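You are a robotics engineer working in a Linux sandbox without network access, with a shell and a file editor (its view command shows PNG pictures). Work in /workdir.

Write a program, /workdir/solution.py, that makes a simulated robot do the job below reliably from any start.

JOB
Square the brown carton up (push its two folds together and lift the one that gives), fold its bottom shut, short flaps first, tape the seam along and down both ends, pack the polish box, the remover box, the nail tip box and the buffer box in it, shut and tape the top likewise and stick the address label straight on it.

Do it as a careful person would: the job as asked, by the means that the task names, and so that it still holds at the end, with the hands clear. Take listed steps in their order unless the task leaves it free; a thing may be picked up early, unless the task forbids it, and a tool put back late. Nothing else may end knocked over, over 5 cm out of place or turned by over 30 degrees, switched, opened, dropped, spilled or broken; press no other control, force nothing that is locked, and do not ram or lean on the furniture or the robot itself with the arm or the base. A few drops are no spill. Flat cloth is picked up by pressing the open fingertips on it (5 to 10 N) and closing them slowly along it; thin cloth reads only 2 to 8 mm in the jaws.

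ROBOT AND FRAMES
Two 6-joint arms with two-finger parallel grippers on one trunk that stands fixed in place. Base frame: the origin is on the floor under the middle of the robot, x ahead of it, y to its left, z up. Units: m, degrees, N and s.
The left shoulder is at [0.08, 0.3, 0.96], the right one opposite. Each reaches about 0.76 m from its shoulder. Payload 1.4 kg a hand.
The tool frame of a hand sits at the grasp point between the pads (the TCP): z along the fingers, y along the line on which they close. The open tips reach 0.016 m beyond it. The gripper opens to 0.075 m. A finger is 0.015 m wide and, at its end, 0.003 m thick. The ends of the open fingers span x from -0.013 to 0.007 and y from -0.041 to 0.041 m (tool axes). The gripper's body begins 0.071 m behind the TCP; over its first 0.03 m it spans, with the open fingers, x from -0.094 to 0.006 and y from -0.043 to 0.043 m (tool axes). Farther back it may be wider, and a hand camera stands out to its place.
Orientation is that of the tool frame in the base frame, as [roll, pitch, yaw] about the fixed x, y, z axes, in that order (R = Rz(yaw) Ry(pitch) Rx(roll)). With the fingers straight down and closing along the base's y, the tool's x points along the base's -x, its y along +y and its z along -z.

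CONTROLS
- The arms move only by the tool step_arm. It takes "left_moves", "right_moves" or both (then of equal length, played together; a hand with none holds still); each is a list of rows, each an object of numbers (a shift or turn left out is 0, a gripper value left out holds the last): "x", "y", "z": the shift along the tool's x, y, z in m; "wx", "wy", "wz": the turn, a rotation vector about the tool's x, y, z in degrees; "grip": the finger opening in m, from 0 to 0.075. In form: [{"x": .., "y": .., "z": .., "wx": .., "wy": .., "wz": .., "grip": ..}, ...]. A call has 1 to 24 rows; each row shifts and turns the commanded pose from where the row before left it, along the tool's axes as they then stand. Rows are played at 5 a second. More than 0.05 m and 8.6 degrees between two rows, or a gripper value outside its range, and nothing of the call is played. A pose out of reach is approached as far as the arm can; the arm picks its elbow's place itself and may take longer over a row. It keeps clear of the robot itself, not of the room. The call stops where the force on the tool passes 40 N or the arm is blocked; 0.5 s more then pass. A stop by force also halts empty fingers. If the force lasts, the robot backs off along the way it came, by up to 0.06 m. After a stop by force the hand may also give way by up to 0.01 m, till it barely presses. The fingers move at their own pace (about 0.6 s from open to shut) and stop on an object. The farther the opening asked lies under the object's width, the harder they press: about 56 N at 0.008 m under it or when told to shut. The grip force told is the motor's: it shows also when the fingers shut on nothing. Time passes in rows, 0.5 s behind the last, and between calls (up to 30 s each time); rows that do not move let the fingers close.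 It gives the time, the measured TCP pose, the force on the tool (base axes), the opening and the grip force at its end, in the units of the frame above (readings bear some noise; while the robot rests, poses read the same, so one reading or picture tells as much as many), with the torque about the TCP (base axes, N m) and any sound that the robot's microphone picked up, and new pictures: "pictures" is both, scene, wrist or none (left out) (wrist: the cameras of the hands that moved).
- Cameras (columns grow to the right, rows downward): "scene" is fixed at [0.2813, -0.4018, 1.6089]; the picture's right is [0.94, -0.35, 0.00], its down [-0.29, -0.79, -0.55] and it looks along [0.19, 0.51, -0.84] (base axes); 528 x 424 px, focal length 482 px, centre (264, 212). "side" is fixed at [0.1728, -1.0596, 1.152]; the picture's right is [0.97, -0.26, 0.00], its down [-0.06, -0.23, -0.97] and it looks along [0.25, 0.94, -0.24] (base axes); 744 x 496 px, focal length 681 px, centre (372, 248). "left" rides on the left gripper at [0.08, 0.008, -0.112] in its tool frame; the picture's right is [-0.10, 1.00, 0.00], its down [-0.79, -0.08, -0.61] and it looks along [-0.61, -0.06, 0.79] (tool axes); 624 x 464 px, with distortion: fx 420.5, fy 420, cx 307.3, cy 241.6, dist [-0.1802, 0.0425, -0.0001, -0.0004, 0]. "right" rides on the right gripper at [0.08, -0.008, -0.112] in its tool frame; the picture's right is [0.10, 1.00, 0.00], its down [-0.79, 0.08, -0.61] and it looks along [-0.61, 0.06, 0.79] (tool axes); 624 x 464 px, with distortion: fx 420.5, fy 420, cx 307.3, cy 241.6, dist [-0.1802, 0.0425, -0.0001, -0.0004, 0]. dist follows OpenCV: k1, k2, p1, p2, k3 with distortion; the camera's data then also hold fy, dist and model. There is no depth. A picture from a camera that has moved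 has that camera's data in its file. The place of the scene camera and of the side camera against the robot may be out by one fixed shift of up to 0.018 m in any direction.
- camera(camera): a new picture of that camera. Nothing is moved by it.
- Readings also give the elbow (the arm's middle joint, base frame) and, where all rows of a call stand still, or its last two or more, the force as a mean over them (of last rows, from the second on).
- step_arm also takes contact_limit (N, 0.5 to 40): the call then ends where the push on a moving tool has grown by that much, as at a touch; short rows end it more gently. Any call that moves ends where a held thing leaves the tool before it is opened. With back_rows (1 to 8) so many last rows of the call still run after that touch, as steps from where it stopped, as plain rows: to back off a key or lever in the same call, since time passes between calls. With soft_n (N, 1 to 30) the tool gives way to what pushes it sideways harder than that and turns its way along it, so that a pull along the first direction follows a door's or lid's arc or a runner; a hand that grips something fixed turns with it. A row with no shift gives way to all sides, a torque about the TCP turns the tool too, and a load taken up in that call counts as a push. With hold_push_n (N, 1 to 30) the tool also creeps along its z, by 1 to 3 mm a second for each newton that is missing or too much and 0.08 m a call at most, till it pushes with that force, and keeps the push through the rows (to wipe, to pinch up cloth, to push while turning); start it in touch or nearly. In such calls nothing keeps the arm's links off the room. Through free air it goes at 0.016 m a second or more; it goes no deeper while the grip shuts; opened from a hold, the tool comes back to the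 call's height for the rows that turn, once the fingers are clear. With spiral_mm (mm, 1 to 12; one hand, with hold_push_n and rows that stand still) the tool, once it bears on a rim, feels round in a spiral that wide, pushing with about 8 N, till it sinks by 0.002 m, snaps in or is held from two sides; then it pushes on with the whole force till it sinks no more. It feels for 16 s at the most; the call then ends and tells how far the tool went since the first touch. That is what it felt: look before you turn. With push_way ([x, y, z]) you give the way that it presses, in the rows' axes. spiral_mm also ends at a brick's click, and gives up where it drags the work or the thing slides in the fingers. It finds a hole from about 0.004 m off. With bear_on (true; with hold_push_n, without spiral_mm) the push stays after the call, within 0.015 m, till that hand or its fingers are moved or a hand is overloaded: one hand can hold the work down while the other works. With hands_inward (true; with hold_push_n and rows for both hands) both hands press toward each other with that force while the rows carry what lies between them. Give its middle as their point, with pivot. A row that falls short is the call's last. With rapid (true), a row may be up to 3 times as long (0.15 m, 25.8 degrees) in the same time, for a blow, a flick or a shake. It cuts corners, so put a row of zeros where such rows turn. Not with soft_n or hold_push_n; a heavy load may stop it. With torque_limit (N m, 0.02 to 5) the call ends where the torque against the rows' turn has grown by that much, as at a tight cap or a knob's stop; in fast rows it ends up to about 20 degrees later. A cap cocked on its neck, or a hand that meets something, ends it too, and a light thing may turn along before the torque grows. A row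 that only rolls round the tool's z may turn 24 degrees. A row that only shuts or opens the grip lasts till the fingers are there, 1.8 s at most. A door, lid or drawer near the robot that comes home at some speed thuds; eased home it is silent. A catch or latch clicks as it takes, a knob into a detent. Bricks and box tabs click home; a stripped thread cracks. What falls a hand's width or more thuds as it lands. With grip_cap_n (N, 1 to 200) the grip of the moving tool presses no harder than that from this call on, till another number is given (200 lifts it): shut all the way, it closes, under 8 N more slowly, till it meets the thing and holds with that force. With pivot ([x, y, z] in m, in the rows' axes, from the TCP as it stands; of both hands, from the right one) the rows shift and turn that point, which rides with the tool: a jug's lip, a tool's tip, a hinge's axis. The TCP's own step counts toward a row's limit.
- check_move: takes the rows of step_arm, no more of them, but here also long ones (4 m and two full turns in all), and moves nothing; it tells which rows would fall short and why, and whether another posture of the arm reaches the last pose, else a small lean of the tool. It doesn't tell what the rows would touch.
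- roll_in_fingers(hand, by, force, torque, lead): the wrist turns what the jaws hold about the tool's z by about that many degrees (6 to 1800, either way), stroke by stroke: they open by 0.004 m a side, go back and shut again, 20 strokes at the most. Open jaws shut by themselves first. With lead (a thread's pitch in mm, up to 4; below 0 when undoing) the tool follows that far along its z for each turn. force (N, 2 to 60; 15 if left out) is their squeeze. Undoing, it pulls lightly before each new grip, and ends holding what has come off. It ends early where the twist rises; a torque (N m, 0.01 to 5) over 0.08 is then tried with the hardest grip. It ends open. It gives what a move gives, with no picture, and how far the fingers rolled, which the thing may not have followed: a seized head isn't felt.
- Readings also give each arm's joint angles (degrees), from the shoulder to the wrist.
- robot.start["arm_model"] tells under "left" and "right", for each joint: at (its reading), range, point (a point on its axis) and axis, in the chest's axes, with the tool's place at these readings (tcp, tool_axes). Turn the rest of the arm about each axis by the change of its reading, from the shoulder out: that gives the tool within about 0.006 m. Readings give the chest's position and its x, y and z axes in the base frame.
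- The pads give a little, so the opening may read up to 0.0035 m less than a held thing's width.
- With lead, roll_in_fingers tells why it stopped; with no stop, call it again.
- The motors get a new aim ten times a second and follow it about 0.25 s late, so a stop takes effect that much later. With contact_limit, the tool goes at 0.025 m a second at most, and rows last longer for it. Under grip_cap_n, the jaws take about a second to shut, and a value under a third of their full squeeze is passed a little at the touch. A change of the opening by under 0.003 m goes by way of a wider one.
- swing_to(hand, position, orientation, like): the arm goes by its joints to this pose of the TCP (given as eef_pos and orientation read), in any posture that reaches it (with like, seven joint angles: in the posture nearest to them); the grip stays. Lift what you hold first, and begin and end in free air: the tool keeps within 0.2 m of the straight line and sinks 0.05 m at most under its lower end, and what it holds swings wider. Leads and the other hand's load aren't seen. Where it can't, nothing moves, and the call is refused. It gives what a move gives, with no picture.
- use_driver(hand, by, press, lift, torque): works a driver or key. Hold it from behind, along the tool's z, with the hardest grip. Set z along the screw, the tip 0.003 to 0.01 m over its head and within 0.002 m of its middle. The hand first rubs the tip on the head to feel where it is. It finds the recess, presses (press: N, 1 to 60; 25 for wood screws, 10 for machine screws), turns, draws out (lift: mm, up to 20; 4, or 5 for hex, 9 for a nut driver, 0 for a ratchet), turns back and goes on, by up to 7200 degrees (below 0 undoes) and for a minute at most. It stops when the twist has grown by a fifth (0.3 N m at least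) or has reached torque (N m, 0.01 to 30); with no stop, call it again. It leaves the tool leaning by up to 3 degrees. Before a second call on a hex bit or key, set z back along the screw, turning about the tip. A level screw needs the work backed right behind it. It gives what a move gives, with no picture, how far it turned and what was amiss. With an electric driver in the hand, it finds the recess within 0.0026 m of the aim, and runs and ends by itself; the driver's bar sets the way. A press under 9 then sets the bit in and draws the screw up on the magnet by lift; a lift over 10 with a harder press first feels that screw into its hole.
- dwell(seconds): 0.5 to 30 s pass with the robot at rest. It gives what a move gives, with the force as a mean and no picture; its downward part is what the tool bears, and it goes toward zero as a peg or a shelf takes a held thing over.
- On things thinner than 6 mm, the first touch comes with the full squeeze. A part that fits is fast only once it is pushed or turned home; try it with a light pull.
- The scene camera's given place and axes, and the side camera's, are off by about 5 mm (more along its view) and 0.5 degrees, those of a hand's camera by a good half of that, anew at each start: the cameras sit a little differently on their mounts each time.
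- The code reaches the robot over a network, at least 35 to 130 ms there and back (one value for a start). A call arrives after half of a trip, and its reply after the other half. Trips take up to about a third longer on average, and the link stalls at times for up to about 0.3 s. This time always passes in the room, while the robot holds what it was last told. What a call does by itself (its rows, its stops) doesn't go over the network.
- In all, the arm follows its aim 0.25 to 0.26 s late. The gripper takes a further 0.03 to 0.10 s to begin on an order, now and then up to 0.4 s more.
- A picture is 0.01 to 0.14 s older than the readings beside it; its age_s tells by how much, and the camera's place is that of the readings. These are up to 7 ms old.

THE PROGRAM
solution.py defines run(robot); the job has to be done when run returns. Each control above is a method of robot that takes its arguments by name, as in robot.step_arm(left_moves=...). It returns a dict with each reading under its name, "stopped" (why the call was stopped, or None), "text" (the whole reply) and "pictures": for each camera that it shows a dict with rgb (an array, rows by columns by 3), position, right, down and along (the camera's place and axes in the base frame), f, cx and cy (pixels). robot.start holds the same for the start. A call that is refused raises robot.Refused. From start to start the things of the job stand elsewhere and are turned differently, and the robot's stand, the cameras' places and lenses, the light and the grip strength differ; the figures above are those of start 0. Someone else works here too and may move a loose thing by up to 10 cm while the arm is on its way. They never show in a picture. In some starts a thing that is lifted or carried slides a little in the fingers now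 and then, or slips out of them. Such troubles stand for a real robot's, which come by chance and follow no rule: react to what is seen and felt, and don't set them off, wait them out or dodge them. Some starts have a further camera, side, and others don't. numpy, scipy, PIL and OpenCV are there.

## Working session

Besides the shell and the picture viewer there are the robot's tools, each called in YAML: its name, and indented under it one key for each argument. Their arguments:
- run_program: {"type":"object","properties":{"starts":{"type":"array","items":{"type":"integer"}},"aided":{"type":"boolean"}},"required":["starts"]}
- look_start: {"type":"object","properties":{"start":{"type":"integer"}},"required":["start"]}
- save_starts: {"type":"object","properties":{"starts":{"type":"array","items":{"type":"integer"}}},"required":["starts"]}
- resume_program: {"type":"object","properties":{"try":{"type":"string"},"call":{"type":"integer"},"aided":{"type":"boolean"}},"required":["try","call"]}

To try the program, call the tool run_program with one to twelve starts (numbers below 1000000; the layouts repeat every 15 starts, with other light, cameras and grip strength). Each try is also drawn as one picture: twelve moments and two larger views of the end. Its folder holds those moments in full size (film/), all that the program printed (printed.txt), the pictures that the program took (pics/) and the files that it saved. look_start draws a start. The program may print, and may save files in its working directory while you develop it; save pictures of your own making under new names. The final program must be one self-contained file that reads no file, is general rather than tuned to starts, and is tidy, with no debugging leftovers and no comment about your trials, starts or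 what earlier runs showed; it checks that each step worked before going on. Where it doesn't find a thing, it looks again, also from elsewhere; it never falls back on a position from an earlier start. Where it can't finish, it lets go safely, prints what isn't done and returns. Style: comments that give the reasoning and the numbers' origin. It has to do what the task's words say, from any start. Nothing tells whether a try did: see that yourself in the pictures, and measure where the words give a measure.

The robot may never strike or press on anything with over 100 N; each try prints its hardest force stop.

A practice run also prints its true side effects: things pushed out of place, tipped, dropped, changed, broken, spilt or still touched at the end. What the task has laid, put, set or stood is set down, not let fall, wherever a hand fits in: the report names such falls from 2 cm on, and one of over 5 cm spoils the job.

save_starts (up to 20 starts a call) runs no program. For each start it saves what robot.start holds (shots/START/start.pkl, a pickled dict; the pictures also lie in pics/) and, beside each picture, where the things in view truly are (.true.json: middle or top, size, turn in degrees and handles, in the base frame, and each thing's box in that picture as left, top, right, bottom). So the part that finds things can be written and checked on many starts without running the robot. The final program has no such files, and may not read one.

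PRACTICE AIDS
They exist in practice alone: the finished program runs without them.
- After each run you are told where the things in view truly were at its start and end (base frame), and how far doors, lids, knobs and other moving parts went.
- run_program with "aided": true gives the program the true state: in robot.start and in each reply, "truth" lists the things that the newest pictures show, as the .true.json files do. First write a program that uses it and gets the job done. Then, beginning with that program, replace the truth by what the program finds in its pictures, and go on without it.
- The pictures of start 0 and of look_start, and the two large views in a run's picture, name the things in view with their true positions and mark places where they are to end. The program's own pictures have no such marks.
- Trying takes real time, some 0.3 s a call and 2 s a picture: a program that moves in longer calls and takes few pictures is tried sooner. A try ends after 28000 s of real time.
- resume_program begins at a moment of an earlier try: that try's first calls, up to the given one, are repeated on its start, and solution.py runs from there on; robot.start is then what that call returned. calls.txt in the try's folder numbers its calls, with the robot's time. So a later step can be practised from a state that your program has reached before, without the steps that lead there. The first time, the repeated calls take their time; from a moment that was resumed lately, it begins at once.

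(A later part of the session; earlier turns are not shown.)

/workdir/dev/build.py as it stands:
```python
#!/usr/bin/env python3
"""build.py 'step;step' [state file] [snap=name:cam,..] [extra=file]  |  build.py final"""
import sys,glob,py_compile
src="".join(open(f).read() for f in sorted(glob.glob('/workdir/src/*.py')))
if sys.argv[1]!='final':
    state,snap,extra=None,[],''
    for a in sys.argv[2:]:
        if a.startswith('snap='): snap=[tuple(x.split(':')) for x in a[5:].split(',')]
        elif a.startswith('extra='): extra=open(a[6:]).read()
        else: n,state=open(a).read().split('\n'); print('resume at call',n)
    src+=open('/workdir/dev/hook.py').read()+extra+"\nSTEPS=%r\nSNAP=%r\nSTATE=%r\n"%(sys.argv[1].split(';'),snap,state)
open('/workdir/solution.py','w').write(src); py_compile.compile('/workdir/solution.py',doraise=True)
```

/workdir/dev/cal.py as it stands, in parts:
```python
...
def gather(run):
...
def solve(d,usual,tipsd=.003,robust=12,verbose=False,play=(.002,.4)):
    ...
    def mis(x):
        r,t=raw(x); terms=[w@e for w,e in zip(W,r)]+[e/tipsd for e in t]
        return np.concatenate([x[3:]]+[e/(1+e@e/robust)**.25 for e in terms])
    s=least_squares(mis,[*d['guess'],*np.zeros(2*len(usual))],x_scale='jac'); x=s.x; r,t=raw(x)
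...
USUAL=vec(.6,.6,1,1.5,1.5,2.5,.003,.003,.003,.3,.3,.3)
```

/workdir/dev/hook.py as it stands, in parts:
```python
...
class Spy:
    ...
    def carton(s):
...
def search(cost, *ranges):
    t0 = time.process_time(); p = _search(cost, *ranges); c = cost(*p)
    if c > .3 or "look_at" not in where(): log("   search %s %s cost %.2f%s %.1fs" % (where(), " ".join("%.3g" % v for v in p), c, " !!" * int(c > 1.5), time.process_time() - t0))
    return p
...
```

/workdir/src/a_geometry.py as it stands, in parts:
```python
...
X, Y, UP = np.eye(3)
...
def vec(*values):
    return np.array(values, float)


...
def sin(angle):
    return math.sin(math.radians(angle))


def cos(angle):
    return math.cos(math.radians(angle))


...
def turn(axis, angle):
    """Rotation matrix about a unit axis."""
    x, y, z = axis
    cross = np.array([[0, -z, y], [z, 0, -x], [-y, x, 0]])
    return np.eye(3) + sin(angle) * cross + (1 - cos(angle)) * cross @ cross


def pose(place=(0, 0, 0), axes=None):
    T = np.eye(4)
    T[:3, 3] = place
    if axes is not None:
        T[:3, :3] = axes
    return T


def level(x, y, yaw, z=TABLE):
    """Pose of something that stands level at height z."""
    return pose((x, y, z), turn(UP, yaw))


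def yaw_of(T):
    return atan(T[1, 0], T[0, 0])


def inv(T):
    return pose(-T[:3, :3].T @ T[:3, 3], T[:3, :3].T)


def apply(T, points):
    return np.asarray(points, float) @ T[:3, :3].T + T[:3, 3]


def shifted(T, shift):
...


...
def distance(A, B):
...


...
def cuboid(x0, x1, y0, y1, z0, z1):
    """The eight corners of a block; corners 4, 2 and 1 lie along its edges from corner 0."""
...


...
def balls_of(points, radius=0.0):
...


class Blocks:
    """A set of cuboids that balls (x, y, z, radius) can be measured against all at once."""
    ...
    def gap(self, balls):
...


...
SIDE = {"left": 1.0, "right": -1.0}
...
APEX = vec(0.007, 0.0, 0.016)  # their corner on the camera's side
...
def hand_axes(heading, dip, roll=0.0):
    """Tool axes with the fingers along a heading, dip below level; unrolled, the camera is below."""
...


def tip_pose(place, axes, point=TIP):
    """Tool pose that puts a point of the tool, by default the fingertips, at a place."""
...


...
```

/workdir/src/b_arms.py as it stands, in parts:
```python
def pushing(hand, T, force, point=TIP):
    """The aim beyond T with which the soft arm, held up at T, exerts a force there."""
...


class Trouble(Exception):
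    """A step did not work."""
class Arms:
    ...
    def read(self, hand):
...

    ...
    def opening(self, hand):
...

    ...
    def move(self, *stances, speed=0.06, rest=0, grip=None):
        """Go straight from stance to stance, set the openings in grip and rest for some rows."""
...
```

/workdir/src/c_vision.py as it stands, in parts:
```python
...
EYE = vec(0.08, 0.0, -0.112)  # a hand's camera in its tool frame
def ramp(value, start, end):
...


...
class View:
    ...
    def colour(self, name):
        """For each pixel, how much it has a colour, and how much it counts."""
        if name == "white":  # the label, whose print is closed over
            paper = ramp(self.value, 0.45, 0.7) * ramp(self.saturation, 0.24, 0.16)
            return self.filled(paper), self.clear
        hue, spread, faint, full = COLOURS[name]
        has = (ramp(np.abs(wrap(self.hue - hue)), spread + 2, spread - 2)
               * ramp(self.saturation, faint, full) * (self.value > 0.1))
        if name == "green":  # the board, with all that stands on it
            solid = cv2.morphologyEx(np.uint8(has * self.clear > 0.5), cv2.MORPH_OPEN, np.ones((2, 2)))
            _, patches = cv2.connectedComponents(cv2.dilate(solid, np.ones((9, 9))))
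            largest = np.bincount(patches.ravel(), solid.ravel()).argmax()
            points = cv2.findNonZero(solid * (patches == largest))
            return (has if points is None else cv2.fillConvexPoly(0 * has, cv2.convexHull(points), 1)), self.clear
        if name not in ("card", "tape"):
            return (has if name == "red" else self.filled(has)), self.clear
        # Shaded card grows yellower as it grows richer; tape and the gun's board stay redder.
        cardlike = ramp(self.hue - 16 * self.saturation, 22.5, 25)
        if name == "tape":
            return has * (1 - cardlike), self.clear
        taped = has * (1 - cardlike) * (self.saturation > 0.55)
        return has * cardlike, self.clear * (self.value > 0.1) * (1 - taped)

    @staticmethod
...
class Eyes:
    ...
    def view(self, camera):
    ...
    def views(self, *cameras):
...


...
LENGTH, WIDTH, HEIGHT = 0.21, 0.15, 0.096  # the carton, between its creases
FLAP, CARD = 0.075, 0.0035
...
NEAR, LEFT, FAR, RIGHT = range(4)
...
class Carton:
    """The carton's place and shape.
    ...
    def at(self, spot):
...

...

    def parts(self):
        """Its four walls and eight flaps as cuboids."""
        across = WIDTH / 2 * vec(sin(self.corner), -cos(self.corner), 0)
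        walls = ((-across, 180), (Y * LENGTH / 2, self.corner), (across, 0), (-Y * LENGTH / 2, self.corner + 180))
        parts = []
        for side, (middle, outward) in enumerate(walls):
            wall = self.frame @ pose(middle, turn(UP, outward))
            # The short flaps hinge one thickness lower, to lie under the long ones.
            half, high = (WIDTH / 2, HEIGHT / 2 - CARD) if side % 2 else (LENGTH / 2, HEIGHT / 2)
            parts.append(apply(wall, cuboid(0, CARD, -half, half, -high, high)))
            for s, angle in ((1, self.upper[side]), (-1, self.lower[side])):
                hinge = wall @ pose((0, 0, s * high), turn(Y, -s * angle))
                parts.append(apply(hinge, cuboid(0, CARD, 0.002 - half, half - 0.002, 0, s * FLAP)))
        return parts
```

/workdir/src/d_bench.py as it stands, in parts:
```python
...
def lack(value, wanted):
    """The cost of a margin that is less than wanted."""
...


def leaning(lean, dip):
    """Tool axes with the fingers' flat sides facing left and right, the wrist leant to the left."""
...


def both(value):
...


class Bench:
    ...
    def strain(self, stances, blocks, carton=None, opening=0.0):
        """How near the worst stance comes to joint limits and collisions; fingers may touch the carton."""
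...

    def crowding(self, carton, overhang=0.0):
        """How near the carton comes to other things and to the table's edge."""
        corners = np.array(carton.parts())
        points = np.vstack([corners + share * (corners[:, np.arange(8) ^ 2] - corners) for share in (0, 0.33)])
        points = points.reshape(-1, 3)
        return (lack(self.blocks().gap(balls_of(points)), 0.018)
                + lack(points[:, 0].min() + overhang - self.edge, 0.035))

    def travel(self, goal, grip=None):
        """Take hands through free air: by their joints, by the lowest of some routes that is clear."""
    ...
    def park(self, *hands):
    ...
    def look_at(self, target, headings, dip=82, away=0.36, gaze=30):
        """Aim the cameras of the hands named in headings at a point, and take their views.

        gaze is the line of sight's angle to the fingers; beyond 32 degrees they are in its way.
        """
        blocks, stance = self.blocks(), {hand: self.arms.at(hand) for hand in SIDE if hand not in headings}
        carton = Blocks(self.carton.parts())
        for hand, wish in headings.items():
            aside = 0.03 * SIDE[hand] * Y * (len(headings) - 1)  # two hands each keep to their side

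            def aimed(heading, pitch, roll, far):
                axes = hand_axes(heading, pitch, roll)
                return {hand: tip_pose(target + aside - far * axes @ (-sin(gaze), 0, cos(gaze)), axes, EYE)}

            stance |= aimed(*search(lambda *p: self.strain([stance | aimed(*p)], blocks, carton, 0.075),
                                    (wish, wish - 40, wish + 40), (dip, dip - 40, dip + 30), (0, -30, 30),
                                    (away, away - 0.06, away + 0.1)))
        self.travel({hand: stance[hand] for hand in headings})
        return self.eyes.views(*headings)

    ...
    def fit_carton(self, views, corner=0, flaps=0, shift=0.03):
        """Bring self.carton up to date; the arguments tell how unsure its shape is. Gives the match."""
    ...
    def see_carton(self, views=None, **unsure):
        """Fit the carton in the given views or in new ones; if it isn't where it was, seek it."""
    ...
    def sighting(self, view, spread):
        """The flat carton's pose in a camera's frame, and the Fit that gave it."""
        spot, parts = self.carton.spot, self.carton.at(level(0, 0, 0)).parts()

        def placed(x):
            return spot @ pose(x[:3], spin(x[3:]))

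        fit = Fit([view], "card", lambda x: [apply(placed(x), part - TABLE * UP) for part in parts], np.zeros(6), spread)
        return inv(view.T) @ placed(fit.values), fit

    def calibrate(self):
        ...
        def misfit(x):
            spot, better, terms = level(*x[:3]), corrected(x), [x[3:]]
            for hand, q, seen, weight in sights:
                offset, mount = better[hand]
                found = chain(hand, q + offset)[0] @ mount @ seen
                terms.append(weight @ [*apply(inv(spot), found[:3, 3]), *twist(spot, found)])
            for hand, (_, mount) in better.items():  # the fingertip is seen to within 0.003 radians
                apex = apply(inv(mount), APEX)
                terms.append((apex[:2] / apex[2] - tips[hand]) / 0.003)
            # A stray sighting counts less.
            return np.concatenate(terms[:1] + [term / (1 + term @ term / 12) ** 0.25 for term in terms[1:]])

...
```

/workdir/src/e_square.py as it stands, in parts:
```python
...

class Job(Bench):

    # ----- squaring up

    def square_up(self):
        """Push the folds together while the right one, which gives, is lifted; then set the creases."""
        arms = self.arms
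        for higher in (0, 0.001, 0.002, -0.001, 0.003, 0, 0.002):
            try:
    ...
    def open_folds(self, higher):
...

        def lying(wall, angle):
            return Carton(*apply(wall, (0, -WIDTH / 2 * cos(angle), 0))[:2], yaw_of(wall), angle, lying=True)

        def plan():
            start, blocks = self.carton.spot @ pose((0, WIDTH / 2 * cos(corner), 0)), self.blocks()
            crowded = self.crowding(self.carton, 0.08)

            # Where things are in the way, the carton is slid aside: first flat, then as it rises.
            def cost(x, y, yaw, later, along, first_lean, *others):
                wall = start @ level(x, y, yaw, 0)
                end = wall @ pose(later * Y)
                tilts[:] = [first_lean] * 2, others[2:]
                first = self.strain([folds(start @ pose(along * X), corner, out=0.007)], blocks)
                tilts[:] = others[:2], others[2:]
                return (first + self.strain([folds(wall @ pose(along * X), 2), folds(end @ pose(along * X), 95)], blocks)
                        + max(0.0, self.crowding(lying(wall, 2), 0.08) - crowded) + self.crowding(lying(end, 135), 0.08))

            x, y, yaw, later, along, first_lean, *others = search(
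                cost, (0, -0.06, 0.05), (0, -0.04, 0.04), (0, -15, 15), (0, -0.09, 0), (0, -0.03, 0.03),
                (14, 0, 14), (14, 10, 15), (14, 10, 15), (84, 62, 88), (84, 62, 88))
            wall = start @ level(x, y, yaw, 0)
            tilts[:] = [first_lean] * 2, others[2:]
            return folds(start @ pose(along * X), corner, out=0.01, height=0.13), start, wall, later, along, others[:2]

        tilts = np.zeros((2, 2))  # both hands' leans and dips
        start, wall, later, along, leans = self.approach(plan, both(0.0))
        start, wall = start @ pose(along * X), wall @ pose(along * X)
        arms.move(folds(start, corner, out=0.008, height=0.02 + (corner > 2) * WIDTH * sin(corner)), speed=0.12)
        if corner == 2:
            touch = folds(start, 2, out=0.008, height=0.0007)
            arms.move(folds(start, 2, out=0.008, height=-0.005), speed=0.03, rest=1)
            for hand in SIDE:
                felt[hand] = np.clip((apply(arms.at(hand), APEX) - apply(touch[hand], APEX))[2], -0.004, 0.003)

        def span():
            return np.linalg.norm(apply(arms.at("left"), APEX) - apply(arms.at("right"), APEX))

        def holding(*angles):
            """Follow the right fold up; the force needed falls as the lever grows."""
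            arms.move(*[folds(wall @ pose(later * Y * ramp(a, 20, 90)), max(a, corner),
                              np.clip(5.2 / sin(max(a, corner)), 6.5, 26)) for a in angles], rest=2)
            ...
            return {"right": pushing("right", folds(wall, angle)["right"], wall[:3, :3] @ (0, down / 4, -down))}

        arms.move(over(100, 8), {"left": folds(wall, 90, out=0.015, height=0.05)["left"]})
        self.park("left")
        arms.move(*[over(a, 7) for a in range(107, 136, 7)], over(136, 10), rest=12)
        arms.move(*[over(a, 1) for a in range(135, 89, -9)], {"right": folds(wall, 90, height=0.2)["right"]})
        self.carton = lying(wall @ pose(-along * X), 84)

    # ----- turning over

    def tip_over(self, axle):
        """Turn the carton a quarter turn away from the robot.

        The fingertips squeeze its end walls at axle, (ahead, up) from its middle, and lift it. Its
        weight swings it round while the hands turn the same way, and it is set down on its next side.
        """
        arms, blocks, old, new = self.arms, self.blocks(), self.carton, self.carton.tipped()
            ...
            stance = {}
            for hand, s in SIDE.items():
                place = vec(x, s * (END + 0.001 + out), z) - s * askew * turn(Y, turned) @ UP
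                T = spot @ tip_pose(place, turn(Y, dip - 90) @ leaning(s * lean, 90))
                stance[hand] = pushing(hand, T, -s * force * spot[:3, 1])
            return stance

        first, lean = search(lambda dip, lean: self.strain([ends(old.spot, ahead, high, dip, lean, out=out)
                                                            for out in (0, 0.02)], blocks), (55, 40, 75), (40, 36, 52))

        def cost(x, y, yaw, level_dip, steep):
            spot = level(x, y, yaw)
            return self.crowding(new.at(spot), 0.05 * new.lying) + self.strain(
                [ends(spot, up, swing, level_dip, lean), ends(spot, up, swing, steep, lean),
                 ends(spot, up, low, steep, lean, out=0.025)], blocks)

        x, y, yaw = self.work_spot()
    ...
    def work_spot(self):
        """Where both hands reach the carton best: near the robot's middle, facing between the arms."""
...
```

View /workdir/v/a.png

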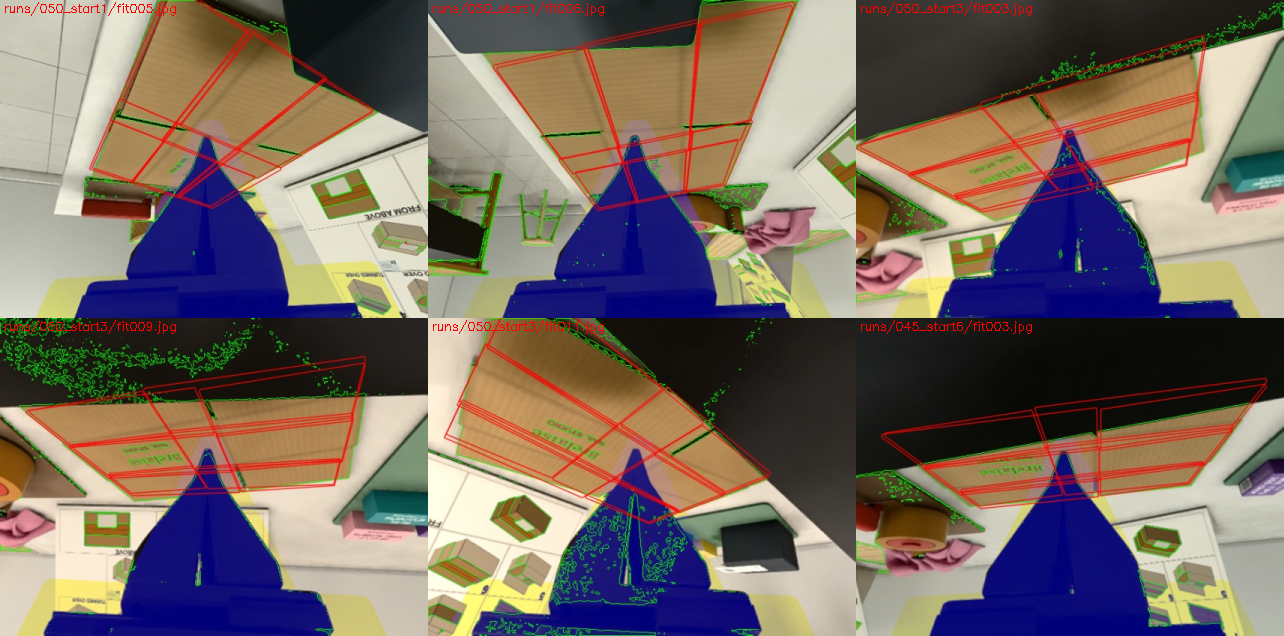

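```bash
cd /workdir && python3 - <<'EOF'
s=open('src/c_vision.py').read()
s=s.replace("22.5, 25)","23.5, 25.5)")
s=s.replace('''        return has * cardlike, self.clear * (self.value > 0.1) * (1 - taped)
''','''        dark = (self.value < 0.33) & (cv2.blur(has * cardlike, (9, 9)) < 0.8)  # may well be in front of it
        return has * cardlike, self.clear * (1 - cv2.dilate(np.uint8(dark), np.ones((3, 3)))) * (1 - taped)
''')
open('src/c_vision.py','w').write(s)
s=open('src/d_bench.py').read()
s=s.replace('''        spot, parts = self.carton.spot, self.carton.at(level(0, 0, 0)).parts()
''','''        spot, parts = self.carton.spot, self.carton.at(level(0, 0, 0)).parts()
        view.clear *= cv2.erode(np.uint8(view.value > 0.42), np.ones((5, 5)))  # no part of it is in shade
''')
s=s.replace("** 0.25 for term","** 0.35 for term")
s=s.replace('''            stance |= aimed(*search(lambda *p: self.strain([stance | aimed(*p)], blocks, carton, 0.075),
                                    (wish, wish - 40, wish + 40), (dip, dip - 40, dip + 30), (0, -30, 30),
                                    (away, away - 0.06, away + 0.1)))''','''            def cost(*how):
                sight = balls_of(np.linspace(apply(aimed(*how)[hand], EYE), target, 6)[1:4], 0.03)
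                return self.strain([stance | aimed(*how)], blocks, carton, 0.075) + lack(blocks.gap(sight), 0.05)

            stance |= aimed(*search(cost, (wish, wish - 40, wish + 40), (dip, dip - 40, dip + 30), (0, -30, 30),
                                    (away, away - 0.06, away + 0.1)))''')
open('src/d_bench.py','w').write(s)

s=open('src/e_square.py').read()
a=s.index('class Job(Bench):'); b=s.index('    # ----- turning over')
s=s[:a]+'''def lying(wall, angle):
    """The lying carton whose lowest wall has its middle at that pose."""
    return Carton(*apply(wall, (0, -WIDTH / 2 * cos(angle), 0))[:2], yaw_of(wall), angle, lying=True)


def on_folds(wall, angle, how, force=0.0, out=0.0, up=(0.0, 0.0)):
    """Shut fingers with one corner of their tips on the lying carton's folds, between its two layers.

    how is their place along the folds, then both hands' outward leans, then their dips.
    """
    along, leans, dips = how[0], how[1:3], how[3:]
    places = (vec(along, LENGTH / 2 + CARD * sin(angle) + out, CARD),
              vec(along, -LENGTH / 2 - WIDTH * cos(angle) - out, CARD + WIDTH * sin(angle)))
    ways = (vec(0, -max(cos(angle), 0.4), 0), vec(0, max(cos(angle), 0.4), -sin(angle)))
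    stance = {}
    for i, (hand, s) in enumerate(SIDE.items()):
        axes = leaning(s * leans[i], dips[i]) @ turn(UP, -8 * s)
        T = wall @ tip_pose(places[i] + up[i] * UP, axes, APEX - 0.002 * s * Y)
        stance[hand] = pushing(hand, T, force * wall[:3, :3] @ ways[i])
    return stance


class Job(Bench):

    def approach(self, plan, grip):
        """Travel to the stance that plan() gives first; plan anew if the carton was moved meanwhile."""
        for _ in range(4):
            stance, *chosen = plan()
            self.travel(stance, grip)
            before = self.carton
            match = self.fit_carton(self.eyes.views("scene", *stance))
            close, self.carton = self.carton, before  # it was seen better from farther off
            if match > 0.7 and distance(before.spot, close.spot) < 0.007:
                return chosen
            self.see_carton()
            if distance(before.spot, self.carton.spot) < 0.004:
                self.travel(stance)
                return chosen
        raise Trouble("the carton does not keep still")

    # ----- squaring up

    def square_up(self):
        """Push the folds together while the right one, which gives, is lifted; then set the creases."""
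        arms = self.arms
        for higher in (0, 0.001, -0.001, 0.002, 0, 0.003, -0.002):
            try:
                self.make_room()
                self.open_folds(higher)
            except Trouble:
                arms.move({hand: shifted(arms.at(hand), 0.005 * s * Y + 0.05 * UP) for hand, s in SIDE.items()})
            self.see_carton(corner=30)
            if self.carton.corner > 55:
                return
        raise Trouble("the carton does not stay open")

    def lowest_wall(self):
        corner = self.carton.corner if self.carton.corner > 5 else 2.0  # flat, its layers gape by 2 degrees
        return self.carton.spot @ pose((0, WIDTH / 2 * cos(corner), 0)), corner

    def plan_opening(self, freedom):
        """Where within so many m to open the carton, how far to slide it as it rises, how to hold it, the cost."""
        (start, _), blocks = self.lowest_wall(), self.blocks()
        crowded = self.crowding(lying(start, 2), 0.08)

        def cost(x, y, yaw, later, *how):
            wall = start @ level(x, y, yaw, 0)
            end = wall @ pose(later * Y)
            return (self.strain([on_folds(wall, 2, how, out=0.007), on_folds(end, 95, how)], blocks)
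                    + max(0.0, self.crowding(lying(wall, 2), 0.08) - crowded) + self.crowding(lying(end, 135), 0.08))

        best = search(cost, *[(0, -k * freedom, k * freedom) for k in (1, 0.5, 200)], (0, -0.09, 0),
                      (0, -0.03, 0.03), (14, 10, 15), (14, 10, 15), (84, 62, 88), (84, 62, 88))
        return start @ level(*best[:3], 0), best[3], best[4:], cost(*best)

    def make_room(self):
        """Where things are in the way of opening it, slide the flat carton aside between upright fingers."""
        goal, _, _, cost = self.plan_opening(0.1)
        if self.carton.corner > 5 or self.plan_opening(0.0)[-1] < cost + 0.5:
            return

        def plan():
            start, blocks = self.lowest_wall()[0], self.blocks("gun board", "green board")
            how = search(lambda *how: self.strain([on_folds(wall, 2, how, out=0.007) for wall in (start, goal)], blocks),
                         (0, -0.035, 0.035), (0, -14, 5), (0, -14, 5), (84, 55, 88), (84, 55, 88))
            return on_folds(start, 2, how, out=0.008, up=(0.12, 0.12)), start, how

        start, how = self.approach(plan, both(0.0))
        low = (-0.002, -0.005)
        self.arms.move(on_folds(start, 2, how, out=0.008, up=(0.015, 0.01)), speed=0.1)
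        self.arms.move(on_folds(start, 2, how, out=0.008, up=low), on_folds(start, 2, how, 4, up=low),
                       on_folds(goal, 2, how, 4, up=low), on_folds(goal, 2, how, out=0.006),
                       on_folds(goal, 2, how, out=0.006, up=(0.03, 0.03)), speed=0.04)
        self.carton = lying(goal, 2)
        self.see_carton()

    def open_folds(self, higher):
        """The flat walls have a lever of only 3 mm, and only if both pushes act between the two layers.

        So the fingers' heights are measured from where they feel the table.
        """
        arms = self.arms

        def plan():
            wall, later, how, _ = self.plan_opening(0.0)
            return on_folds(wall, self.lowest_wall()[1], how, out=0.008, up=(0.12, 0.12)), wall, later, how

        wall, later, how = self.approach(plan, both(0.0))
        corner, up = self.lowest_wall()[1], vec(0, 0)
        arms.move(on_folds(wall, corner, how, out=0.008, up=(0.015, 0.01)), speed=0.1)
        if corner == 2:
            on_table = 0.0007 - vec(CARD, CARD + WIDTH * sin(2))
            arms.move(on_folds(wall, 2, how, out=0.008, up=on_table - 0.005), speed=0.03, rest=1)
            expected = on_folds(wall, 2, how, out=0.008, up=on_table)
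            felt = [(apply(arms.at(hand), APEX) - apply(expected[hand], APEX))[2] for hand in SIDE]
            up = np.clip(felt, -0.004, 0.003) + (0, higher)

        def too_wide(angle):
            """By how much the fingers are farther apart than the folds would be at that angle."""
            return (np.linalg.norm(apply(arms.at("left"), APEX) - apply(arms.at("right"), APEX))
                    - math.sqrt(LENGTH ** 2 + WIDTH ** 2 + 2 * LENGTH * WIDTH * cos(max(angle, corner))))

        def rise(*angles):
            """The creases resist with up to 0.4 N m: the force needed falls as the lever grows."""
            arms.move(*[on_folds(wall @ pose(later * Y * ramp(a, 20, 90)), a, how, np.clip(5.2 / sin(a), 6.5, 26), up=up)
                        for a in np.maximum(angles, corner)], rest=2)
            return too_wide(angles[-1])

        arms.move(on_folds(wall, corner, how, out=0.008, up=up), on_folds(wall, corner, how, 7, up=up), speed=0.04, rest=1)
        if too_wide(2) < -0.02 or rise(2, 3, 4, 5, 6, 7, 8) < -0.05:
            raise Trouble("a finger slid over its fold")
        if abs(rise(9, 10, 11, 12, 13.5, 15, 17, 20, 23, 26, 30, 35, 40)) > 0.012:
            arms.move(on_folds(wall, 6, how, 3, up=up))
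            raise Trouble("the fold did not give")
        rise(50, 60, 70, 80, 90, 97)

        # The creases spring back by some 50 degrees, so they are bent on to their stop at 135.
        # The right finger bears down meanwhile, for the table to hold the carton by friction.
        wall = wall @ pose(later * Y)

        def over(angle, down, lift=0.0):
            T = on_folds(wall, angle, how, up=up + lift)["right"]
            return {"right": pushing("right", T, wall[:3, :3] @ (0, down / 4, -down))}

        arms.move(over(100, 8), {"left": on_folds(wall, 90, how, out=0.015, up=(0.05, 0))["left"]})
        self.carton = lying(wall, 97)
        self.park("left")
        arms.move(*[over(a, 7) for a in range(107, 136, 7)], over(136, 10), rest=12)
        arms.move(*[over(a, 1) for a in range(135, 89, -9)], over(90, 0, 0.05))
        self.carton = lying(wall, 84)

'''+s[b:]
s=s.replace("(55, 40, 75), (40, 36, 52))","(55, 40, 90), (40, 30, 52))")
open('src/e_square.py','w').write(s)
EOF
rm /tmp/cal_*; sed -i 's/\*\*.25 for e/**.35 for e/' dev/cal.py; cat > /tmp/t.py <<'EOF'
exec(open('/workdir/dev/cal.py').read())
for run in ('050_start1','050_start3','050_start4','045_start6'):
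    d=gather(run); x,r=solve(d,USUAL)
EOF
python3 /tmp/t.py; cat dev/e6.py dev/e10.py dev/e11.py
```

```text
cost 11.5 nfev 9 spot err [-3.7 -0.  -0.7] rms [2.5 3.5 1.3 0.4 0.7 0.2] tip px [-0.2 -0.2  0.3 -0.3]
cost 10.4 nfev 9 spot err [-8.6 -1.8  0. ] rms [2.2 1.5 1.4 0.4 0.5 0.4] tip px [-0.4 -0.3  0.2 -0.5]
cost 11.7 nfev 9 spot err [ 2.1 -2.7 -0.4] rms [2.2 1.1 1.6 0.4 0.6 0.3] tip px [-0.3 -0.1  0.3 -0.3]
cost 10.4 nfev 8 spot err [-4.8 -5.7 -1.4] rms [2.3 1.9 1.3 0.3 0.5 0.3] tip px [-0.1 -0.3 -0.2 -0.4]

def run(robot):
    b = Bot(robot)
    def show(t):
        K = true_carton(b)
        w = [t["now"] for n, t in b.truth.items() if n.endswith("t wall") and t["t"] == b.r["time"]]
        print(t, K[:3, 3], "pitch %.0f" % math.degrees(math.atan2(-K[2, 0], K[0, 0])), w[:1], b.r.get("left_mean force"), apply(inv(K), [apply(b.T(h), TIP) for h in HANDS]).ravel())
    def both(p, d, out=0, f=0, a=0):
        return {h: pushing(h, tip_pose(p + s * Y * (0.1085 + 0.001 + out) - s * 0.006 * (turn(Y, a) @ UP), turn(Y, d - 90) @ turn(X, -s * 40) @ hand_axes(0, 90)), -s * Y * f) for h, s in (("left", 1), ("right", -1))}
    def go(ws, **k): b.path(left=[w["left"] for w in ws], right=[w["right"] for w in ws], quiet=True, **k)
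    A, B = 0.155, 0.072
    p = vec(0.476 + 0.123 - A, -0.132, 0.74 + B)
    go([both(p + UP * 0.13, 65, 0.03), both(p, 70, 0.025)], grip=0.0)
    go([both(p, 70), both(p, 70, 0, 11)], step=0.008, hold=3); show("squeezed")
    q = vec(0.44, -0.062, 0.74 + 0.18)
    go([both(p + UP * 0.03, 70, 0, 11), both(q, 43, 0, 11, 45)], step=0.01, deg=4, hold=3); show("up")
    go([dict(both(q, 43, 0, 11, 70), right=both(q, 88, 0, 11, 70)["right"])], step=0.008, deg=4, hold=3); show("right")
    go([both(q, 88, 0, 11, 90)], step=0.008, deg=4, hold=3); show("left")
    q[2] = 0.74 + 0.154
    go([both(q, 88, 0, 11, 90)], step=0.008, deg=4, hold=3); show("down")
    go([both(q, 88, a=90), both(q, 88, 0.03)], step=0.008, hold=2); show("free"); b.state()
    K = true_carton(b); assert K[2, 0] < -0.9
    go([both(q + UP * 0.08, 70, 0.05)])
    P = {}
    for h in HANDS:
        t = b.truth["brown carton %s bottom flap" % h]
        ax = vec(*t["axis"]); ax *= np.sign(ax[0])
        P[h] = tip_pose(vec(*t["pivot"]) + UP * 0.045, hand_axes(math.degrees(math.atan2(ax[1], ax[0])), 58))
    go([{h: moved(P[h], 0, 0, 0.05) for h in HANDS}, P], grip=0.05, step=0.015)
    go([P], grip=0.0); b.state("pinched"); print(b.r["left_gripper_width"], b.r["right_gripper_width"])
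    c = vec(0.45, -0.06, 0.74 + 0.1685)
    def fold(a, w=0.0035, lean=0, r=0.045, back=0):
        t = math.radians(a)
        return {h: tip_pose(c + s * Y * (0.105 - r * math.sin(t) + (0.0035 + back) * math.cos(t)) + UP * (r * math.cos(t) + (0.0035 + back) * math.sin(t)), turn(X, -s * lean) @ hand_axes(0, 58), vec(0, s * w / 2, 0.016)) for h, s in (("left", 1), ("right", -1))}
    go([fold(0)], step=0.01, hold=2); b.state("square")
    b.snap("side")
    go([fold(10, 0.04, 5)], grip=0.04, step=0.01, hold=2); b.state("opened")
    prev = 10
    for top in (30, 60, 90, 120, 145):
        go([fold(a, 0.04, min(25, a / 2)) for a in np.linspace(prev, top, 4)], step=0.01, hold=3); b.state("at %d %s" % (top, b.r.get("right_mean force")))
        prev = top
    b.snap("side")
    go([fold(a, 0.04, 25) for a in np.linspace(top, 60, 6)] + [fold(60, 0.04, 25, back=0.05)], step=0.012, hold=3); b.state("rel")
    b.snap("side"); b.snap("scene")

def run(robot):
    b = Bot(robot)
    C = pose((0.40, -0.06, 0.912), turn(UP, -6))
    def pinch(a): return C @ pose((0.077, 0, 0), turn(Y, -a)) @ tip_pose((0, -0.04, 0.04), hand_axes(90, 40))
    def L(x, z, fx=0, fz=0, y=0.05): return pushing("left", C @ tip_pose((x, y, z), hand_axes(-25, 35)), C[:3, :3] @ vec(fx, 0, -fz))
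    def arc(a, f, r=0.058):
        t = math.radians(a); return L(-0.077 + r * math.sin(t) - 0.004 * math.cos(t), r * math.cos(t) + 0.008 * math.sin(t), f * math.cos(t), f * math.sin(t))
    def R(x, z, lean, fx, fz, w=0.03): return pushing("right", C @ tip_pose((0.077 - x, -0.04, z), turn(Y, -max(lean, 0)) @ hand_axes(90, 40) @ turn(UP, max(-lean, 0)), vec(0.004, -w / 2, 0.016)), C[:3, :3] @ vec(-fx, 0, -fz))
    def show(t): b.state("%s %s %s apart %.3f" % (t, b.r.get("left_mean force"), b.r.get("right_mean force"), apart(body("left", b.T("left")), body("right", b.T("right")))))
    b.path(left=[b.cmd["left"]] * 3 + [moved(b.cmd["left"], 0, 0, 0.06)], grip=0.045, quiet=True)
    b.path(left=[L(-0.1, 0.1), L(-0.1, 0.058)], grip=0.0, quiet=True); show("ready")
    b.path(left=[arc(0, 5), arc(15, 6), arc(30, 6)], step=0.01, hold=2, quiet=True); show("30")
    b.path(left=[arc(a, 6) for a in (45, 60, 75, 90)] + [arc(90, 12)], step=0.01, hold=2, quiet=True); show("90")
    b.path(right=[pinch(a) for a in (15, 30, 45, 55)], hold=2, quiet=True); show("turned")
    b.snap("side")
    b.path(right=R(0.044, 0.03, 30, 3, 5), grip=0.03, hold=2, quiet=True); show("opened")
    b.path(right=[R(0.052, 0.02, 0, 2, 6), R(0.052, 0.002, -10, 0, 12)], step=0.01, hold=2, quiet=True); show("down")
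    b.snap("side")
    b.path(left=[arc(90, 5), L(0.012, 0.008, 3, 5), L(0.012, 0.008, 0, 14)], step=0.008, hold=2, quiet=True); show("over")
    b.path(right=R(0.05, 0.08, 0, 0, 0), step=0.015, hold=2, quiet=True); show("off")
    b.snap("side"); print(rim_frame(b)); print(repr(b.cmd))

def run(robot):
    b = Bot(robot)
    C = pose((0.40, -0.06, 0.912), turn(UP, -6))
    def L(x, z, fx=0, fz=0, y=0.05): return pushing("left", C @ tip_pose((x, y, z), hand_axes(-25, 35)), C[:3, :3] @ vec(fx, 0, -fz))
    AT = vec(0.007, 0, -0.009)
    def R(a, f, p, out=0):
        t = math.radians(a); e = vec(-math.sin(t), 0, math.cos(t)); n = vec(-math.cos(t), 0, -math.sin(t))
        lift = max(0, 0.025 * math.sin(t - math.radians(45)))
        return pushing("right", C @ tip_pose(vec(0.08, -0.01, 0) + e * (0.075 + out) - n * (lift + 0.0015), hand_axes(25, 45), AT), C[:3, :3] @ (f * n - p * e), AT)
    def show(t): b.state("%s %s %s apart %.3f" % (t, b.r.get("left_mean force"), b.r.get("right_mean force"), apart(body("left", b.T("left")), body("right", b.T("right")))))
    b.cmd["left"] = L(-0.019, 0.008, 0, 12)
    b.path(right=[b.cmd["right"]] * 3 + [moved(b.cmd["right"], 0, 0, 0.06)], grip=0.045, quiet=True)
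    b.path(right=[R(0, 0, 0, 0.03), R(0, 0, 3)], grip=0.0, quiet=True, hold=2); show("ready")
    prev = 0
    for a, f, p in ((15, 4, 4), (35, 4, 3), (60, 5, 1), (90, 9, 0)):
        b.path(right=[R(t, f, p) for t in np.linspace(prev, a, 4)[1:]], left=L(-0.019, 0.008, 3 * math.cos(math.radians(a)), 12), step=0.01, hold=2, quiet=True); show(a)
        prev = a
    b.snap("side")
    b.path(left=[L(-0.019, 0.008, 0, 5), L(0.015, 0.008, 3, 5), L(0.015, 0.008, 0, 16)], step=0.008, hold=2, quiet=True); show("over")
    b.path(right=moved(R(90, 0, 0), -0.02, -0.05, 0.08), step=0.015, hold=2, quiet=True); show("off")
    b.snap("side"); b.snap("right"); print(rim_frame(b)); print(repr(b.cmd))
```

```bash
cd /workdir && python3 - <<'EOF'
s=open('src/c_vision.py').read()
a=s.index('    def parts(self):')
s=s[:a]+'''    def with_flaps(self, near, left, far, right):
        return Carton(*self.values[:3], 90, near, left, far, right, *self.lower)

    def wall(self, side):
        """A pose in the middle of a wall's inner face, with x outward; half the wall's length and height."""
        across = WIDTH / 2 * vec(sin(self.corner), -cos(self.corner), 0)
        middle, outward = ((-across, 180), (Y * LENGTH / 2, self.corner),
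                           (across, 0), (-Y * LENGTH / 2, self.corner + 180))[side]
        # The short flaps hinge one thickness lower, to lie under the long ones.
        half, high = (WIDTH / 2, HEIGHT / 2 - CARD) if side % 2 else (LENGTH / 2, HEIGHT / 2)
        return self.frame @ pose(middle, turn(UP, outward)), half, high

    def flap(self, side, angle=None):
        """A pose in the middle of an upper flap's crease, with x outward and z along the flap."""
        wall, _, high = self.wall(side)
        return wall @ pose((0, 0, high), turn(Y, -(self.upper[side] if angle is None else angle)))

    def parts(self):
        """Its four walls and eight flaps as cuboids."""
        parts = []
        for side in range(4):
            wall, half, high = self.wall(side)
            parts.append(apply(wall, cuboid(0, CARD, -half, half, -high, high)))
            for s, angle in ((1, self.upper[side]), (-1, self.lower[side])):
                hinge = wall @ pose((0, 0, s * high), turn(Y, -s * angle))
                parts.append(apply(hinge, cuboid(0, CARD, 0.002 - half, half - 0.002, 0, s * FLAP)))
        return parts
'''
open('src/c_vision.py','w').write(s)
s=open('src/d_bench.py').read()
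s=s.replace('''    def crowding(self''','''    def choose(self, stances, *ranges, opening=0.0):
        """The parameters, within ranges of (preferred, low, high), that make stances(...) easiest."""
        blocks, carton = self.blocks(), Blocks(self.carton.parts())
        return search(lambda *how: self.strain(stances(*how), blocks, carton, opening), *ranges)

    def crowding(self''')
open('src/d_bench.py','w').write(s)
EOF
cat > src/f_close.py <<'EOF'

    # ----- shutting the flaps

    def pinch(self, *hands):
        """Shut the fingers on card, which reads 2 to 4 mm in them."""
        self.arms.move(grip=dict.fromkeys(hands, 0.0), rest=5)
        if not all(0.0012 < self.arms.opening(hand) < 0.008 for hand in hands):
            raise Trouble("a flap is not between the fingers")

    def carry_by_short_flaps(self, spot):
        """Pinch both short flaps, which holds the carton square, and set it at a spot."""
        goal = self.carton.at(spot).with_flaps(self.carton.upper[NEAR], 0, self.carton.upper[FAR], 0)

        def pinching(carton, dip, up=0.0):
            return {hand: carton.flap(side) @ tip_pose((CARD / 2, 0, 0.045 + up), hand_axes(-90 * SIDE[hand], dip))
                    for hand, side in zip(SIDE, (LEFT, RIGHT))}

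        def plan():
            dips = self.choose(lambda *dips: [pinching(self.carton, dips[0]), pinching(self.carton, dips[0], 0.06),
                                              pinching(goal, dips[1])], (58, 35, 75), (58, 50, 70), opening=0.05)
            return pinching(self.carton, dips[0], 0.07), *dips

        first, dip = self.approach(plan, both(0.05))
        self.arms.move(pinching(self.carton, first))
        self.pinch(*SIDE)
        self.arms.move(pinching(self.carton, first, 0.005), pinching(goal, dip, 0.005), pinching(goal, dip), rest=2)
        self.carton = goal
        return dip

    def fold_short_flaps(self):
        """Both hands fold them in; then the left one spans their gap and holds both."""
        arms, dip = self.arms, self.carry_by_short_flaps(level(*self.work_spot()))
        carton = self.carton

        def folding(hand, angle, radius, opening, lean, dip):
            """The hand's outer finger bears on the flap at a radius from its crease."""
            s = SIDE[hand]
            place = apply(carton.flap(LEFT if s > 0 else RIGHT, angle), (CARD, 0.008 * s, radius))
            axes = carton.rim[:3, :3] @ leaning(s * lean, dip)
            return {hand: tip_pose(place, axes, APEX + s * opening / 2 * Y)}

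        arms.move(*[folding("left", a, 0.045, 0.04, min(25, a / 2), dip) | folding("right", a, 0.045, 0.04, min(25, a / 2), dip)
                    for a in range(10, 101, 10)], grip=both(0.04), speed=0.05, rest=2)
        self.carton = carton.with_flaps(carton.upper[NEAR], 95, carton.upper[FAR], 95)
        arms.move(folding("right", 102, 0.032, 0.0, 35, dip), grip={"right": 0.0}, rest=1)
        arms.move(folding("left", 97, 0.066, 0.075, 20, 54), grip={"left": 0.075}, rest=1)
        arms.move(folding("left", 96, 0.0675, 0.075, 0, 54), rest=2)

    def fold_long_flaps(self):
        """The far flap is leant over the short ones to keep them down, then both are laid flat.

        One hand always steadies the light carton while the other pushes. The left one ends astride the seam.
        """
        arms, carton = self.arms, self.carton
        near, _, far, _ = carton.upper

        def pinching(angle, heading, dip, back=0.0, force=0.0):
            T = carton.flap(FAR, angle) @ tip_pose((CARD / 2, -0.08, 0.042), hand_axes(heading, dip)) @ pose(-back * UP)
            return {"right": pushing("right", T, -force * carton.rim[:3, 0])}

        def pressing(hand, angle, heading, dip, force=0.0, off=0.0):
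            flap = carton.flap(NEAR if hand == "left" else FAR, angle)
            T = tip_pose(apply(flap, (CARD + 0.001 + off, -0.055, 0.058)), carton.rim[:3, :3] @ hand_axes(heading, dip), APEX)
            return {hand: pushing(hand, T, -force * flap[:3, 0], APEX)}

        def lay_flat(hand, start, how):
            self.travel(pressing(hand, start, *how, off=0.02), {hand: 0.0})
            for angles in (np.linspace(start, 90, 10), [90]):
                arms.move(*[pressing(hand, a, *how, 6 if len(angles) > 1 else 12)
                            | (pinching(45, *grasp, force=4 * cos(a)) if hand == "left" else pressing("left", 90, *left, 12))
                            for a in angles], speed=0.05, rest=2)
            if apply(inv(carton.rim) @ arms.at(hand), APEX)[2] > 0.014:
                raise Trouble("a long flap does not lie flat")

        spanning = {"left": arms.at("left")}
        grasp = self.choose(lambda *how: [spanning | pinching(a, *how) for a in (far, 45)], (90, 90, 90), (30, 10, 50), opening=0.04)
        self.travel(pinching(far, *grasp, back=0.05), {"right": 0.045})
        arms.move(pinching(far, *grasp))
        self.pinch("right")
        arms.move(*[pinching(a, *grasp) for a in np.linspace(far, 45, 6)], rest=2)
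        self.carton = carton.with_flaps(near, 90, 45, 90)

        left = self.choose(lambda *how: [pinching(45, *grasp) | pressing("left", a, *how) for a in (near, 90)],
                           (-75, -100, -55), (48, 35, 65))
        lay_flat("left", near, left)
        arms.move(pinching(55, *grasp), rest=4)
        arms.move(pinching(25, *grasp))
        arms.move(grip={"right": 0.03}, rest=2)
        arms.move(pinching(25, *grasp, back=0.05), speed=0.1)
        self.carton = carton.with_flaps(90, 90, 20, 90)
        right = self.choose(lambda *how: [pressing("left", 90, *left) | pressing("right", a, *how) for a in (10, 90)],
                            (90, 75, 110), (45, 30, 65))
        lay_flat("right", 10, right)
        self.carton = carton.with_flaps(90, 90, 90, 90)

        astride = carton.rim @ tip_pose((0, 0.06, CARD), hand_axes(*left), APEX)
        arms.move({"left": pushing("left", astride, -5 * UP, APEX)}, grip={"left": 0.04}, rest=2)
        arms.move({"left": pushing("left", astride, -16 * UP, APEX)}, rest=1)
        arms.move(pressing("right", 90, *right, off=0.05))
EOF
dev/build.py 'survey;square_up;stand_bottom_up;fold_short_flaps;fold_long_flaps'
```

```text
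(no output)
```

run_program:
  starts: [1,3]
  aided: true

```text
start 1: the program ran to its end; ended at 328 s after 157 calls; force stops 0; side effects: order back bottom is still touched; order front bottom is still touched; picture: runs/051_start1/film.png
truly, at the start (base frame, m): brown carton middle [0.499, -0.104, 0.742], turned -88.0 degrees; polish box middle [0.562, 0.319, 0.763], turned 178.0 degrees; brown carton inside top [0.457, -0.106, 0.818], turned -88.0 degrees; remover box middle [0.559, 0.236, 0.765], turned 178.0 degrees; nail tip box middle [0.439, 0.323, 0.757], turned 178.0 degrees; buffer box middle [0.436, 0.24, 0.759], turned 178.0 degrees; address label middle [0.481, 0.129, 0.821], turned 178.0 degrees; brown carton left bottom flap middle [0.416, -0.077, 0.748], turned to 0.0 degrees (shut 90.0, open 0.0); brown carton front bottom flap middle [0.413, -0.107, 0.742], turned to 0.0 degrees (shut 90.0, open 0.0); label feeder middle [0.48, 0.091, 0.783], turned 178.0 degrees; brown carton back bottom flap middle [0.418, -0.257, 0.751], turned to 0.0 degrees (shut 90.0, open 0.0); brown carton left wall middle [0.498, -0.074, 0.748], turned to 2.0 degrees (shut 90.0, open 0.0); green work board middle [0.503, 0.196, 0.743], turned 178.0 degrees; brown carton right bottom flap middle [0.423, -0.287, 0.744], turned to -0.0 degrees (shut 90.0, open 0.0); brown carton back wall middle [0.504, -0.254, 0.751], turned to 178.0 degrees (shut 90.0, open 0.0); brown carton right wall middle [0.506, -0.284, 0.744], turned to 2.0 degrees (shut 90.0, open 0.0)
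truly, at the end (base frame, m): brown carton middle [0.423, -0.125, 0.864], turned -104.0 degrees; polish box middle [0.562, 0.319, 0.763], turned 178.0 degrees; brown carton inside top [0.497, -0.143, 0.906], turned -104.0 degrees; remover box middle [0.559, 0.236, 0.765], turned 178.0 degrees; nail tip box middle [0.439, 0.323, 0.757], turned 178.0 degrees; buffer box middle [0.436, 0.24, 0.759], turned 178.0 degrees; address label middle [0.481, 0.129, 0.821], turned 178.0 degrees; brown carton left bottom flap middle [0.513, -0.078, 0.908], turned to 90.1 degrees (shut 90.0, open 0.0); brown carton front bottom flap middle [0.46, -0.134, 0.912], turned to 90.4 degrees (shut 90.0, open 0.0); brown carton right bottom flap middle [0.481, -0.211, 0.908], turned to 90.0 degrees (shut 90.0, open 0.0); brown carton back bottom flap middle [0.534, -0.155, 0.912], turned to 89.7 degrees (shut 90.0, open 0.0); brown carton left wall middle [0.523, -0.041, 0.864], turned to 89.1 degrees (shut 90.0, open 0.0); brown carton right wall middle [0.471, -0.248, 0.864], turned to 89.1 degrees (shut 90.0, open 0.0); brown carton back wall middle [0.571, -0.164, 0.864], turned to 90.9 degrees (shut 90.0, open 0.0); brown carton left top flap middle [0.523, -0.041, 0.781], turned to 0.0 degrees (shut 90.0, open 0.0); brown carton back top flap middle [0.57, -0.164, 0.778], turned to 2.2 degrees (shut 90.0, open 0.0)
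truly, parts that move: brown carton left bottom flap turns from 90 (shut) to 0 (open) degrees: 0 at the start, -0.3 to 134 on the way, 90.1 at the end; brown carton front bottom flap turns from 90 (shut) to 0 (open) degrees: 0 at the start, -1 to 90.4 on the way, 90.4 at the end; brown carton back bottom flap turns from 90 (shut) to 0 (open) degrees: 0 at the start, -2.1 to 90.3 on the way, 89.7 at the end; brown carton left wall turns from 90 (shut) to 0 (open) degrees: 2 at the start, 2 to 135 on the way, 89.1 at the end; brown carton right bottom flap turns from 90 (shut) to 0 (open) degrees: -0 at the start, -0 to 99.8 on the way, 90 at the end; brown carton back wall turns from 90 (shut) to 0 (open) degrees: 178 at the start, 45 to 178 on the way, 90.9 at the end; brown carton right wall turns from 90 (shut) to 0 (open) degrees: 2 at the start, 2 to 135 on the way, 89.1 at the end; brown carton back top flap turns from 90 (shut) to 0 (open) degrees: 0 at the start, 0 to 2.2 on the way, 2.2 at the end
C[ 0.497 -0.145  0.864] y-14 p90 r0 w89 bB90 fB90 lB90 rB90 fT-1 lT0

start 3: the program ran to its end; ended at 188 s after 99 calls; force stops 0; side effects: none; picture: runs/051_start3/film.png
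truly, at the start (base frame, m): brown carton middle [0.328, -0.053, 0.742], turned -78.0 degrees; polish box middle [0.563, 0.154, 0.763], turned 85.0 degrees; brown carton inside top [0.287, -0.062, 0.818], turned -78.0 degrees; remover box middle [0.48, 0.161, 0.765], turned 85.0 degrees; nail tip box middle [0.573, 0.276, 0.757], turned 85.0 degrees; buffer box middle [0.491, 0.283, 0.759], turned 85.0 degrees; address label middle [0.377, 0.245, 0.821], turned 85.0 degrees; label feeder middle [0.339, 0.248, 0.783], turned 85.0 degrees; brown carton left wall middle [0.322, -0.024, 0.748], turned to 2.0 degrees (shut 90.0, open 0.0); brown carton back wall middle [0.36, -0.2, 0.751], turned to 178.0 degrees (shut 90.0, open 0.0); brown carton front bottom flap middle [0.244, -0.071, 0.742], turned to 0.0 degrees (shut 90.0, open 0.0); brown carton left bottom flap middle [0.241, -0.041, 0.748], turned to 0.0 degrees (shut 90.0, open 0.0); brown carton back bottom flap middle [0.275, -0.218, 0.751], turned to 0.0 degrees (shut 90.0, open 0.0); green work board middle [0.443, 0.219, 0.743], turned 85.0 degrees; brown carton front top flap middle [0.413, -0.035, 0.742], turned to 0.0 degrees (shut 90.0, open 0.0); brown carton left top flap middle [0.402, -0.006, 0.748], turned to 0.0 degrees (shut 90.0, open 0.0)
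truly, at the end (base frame, m): brown carton middle [0.343, -0.049, 0.742], turned -83.0 degrees; polish box middle [0.563, 0.154, 0.763], turned 85.0 degrees; brown carton inside top [0.301, -0.055, 0.818], turned -83.0 degrees; remover box middle [0.48, 0.161, 0.765], turned 85.0 degrees; nail tip box middle [0.573, 0.276, 0.757], turned 85.0 degrees; buffer box middle [0.491, 0.283, 0.759], turned 85.0 degrees; address label middle [0.377, 0.245, 0.821], turned 85.0 degrees; brown carton back bottom flap middle [0.258, -0.072, 0.895], turned to 0.0 degrees (shut 90.0, open 0.0); brown carton right bottom flap middle [0.275, -0.172, 0.818], turned to -0.0 degrees (shut 90.0, open 0.0); brown carton left bottom flap middle [0.248, 0.04, 0.819], turned to 0.0 degrees (shut 90.0, open 0.0); brown carton back wall middle [0.344, -0.061, 0.895], turned to 94.7 degrees (shut 90.0, open 0.0); brown carton right wall middle [0.357, -0.161, 0.818], turned to 85.3 degrees (shut 90.0, open 0.0); brown carton left wall middle [0.33, 0.051, 0.819], turned to 85.3 degrees (shut 90.0, open 0.0); brown carton back top flap middle [0.43, -0.05, 0.895], turned to 0.0 degrees (shut 90.0, open 0.0); brown carton right top flap middle [0.439, -0.151, 0.818], turned to -0.0 degrees (shut 90.0, open 0.0); brown carton left top flap middle [0.412, 0.061, 0.819], turned to 0.0 degrees (shut 90.0, open 0.0)
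truly, parts that move: brown carton left wall turns from 90 (shut) to 0 (open) degrees: 2 at the start, 2 to 135 on the way, 85.3 at the end; brown carton back wall turns from 90 (shut) to 0 (open) degrees: 178 at the start, 45 to 178 on the way, 94.7 at the end; brown carton front bottom flap turns from 90 (shut) to 0 (open) degrees: 0 at the start, 0 to 0.1 on the way, 0.1 at the end; brown carton left bottom flap turns from 90 (shut) to 0 (open) degrees: 0 at the start, 0 to 0 on the way, 0 at the end; brown carton back bottom flap turns from 90 (shut) to 0 (open) degrees: 0 at the start, 0 to 0 on the way, 0 at the end; brown carton front top flap turns from 90 (shut) to 0 (open) degrees: 0 at the start, 0 to 0.1 on the way, 0 at the end; brown carton left top flap turns from 90 (shut) to 0 (open) degrees: 0 at the start, 0 to 0 on the way, 0 at the end; brown carton right bottom flap turns from 90 (shut) to 0 (open) degrees: -0 at the start, -0 to -0 on the way, -0 at the end
FAILED stand_bottom_up Trouble('the carton does not look as it should')
C[ 0.343 -0.055  0.818] y7 p-0 r0 w85 bB0 lB0 rB-0 bT0 lT0 rT-0
```

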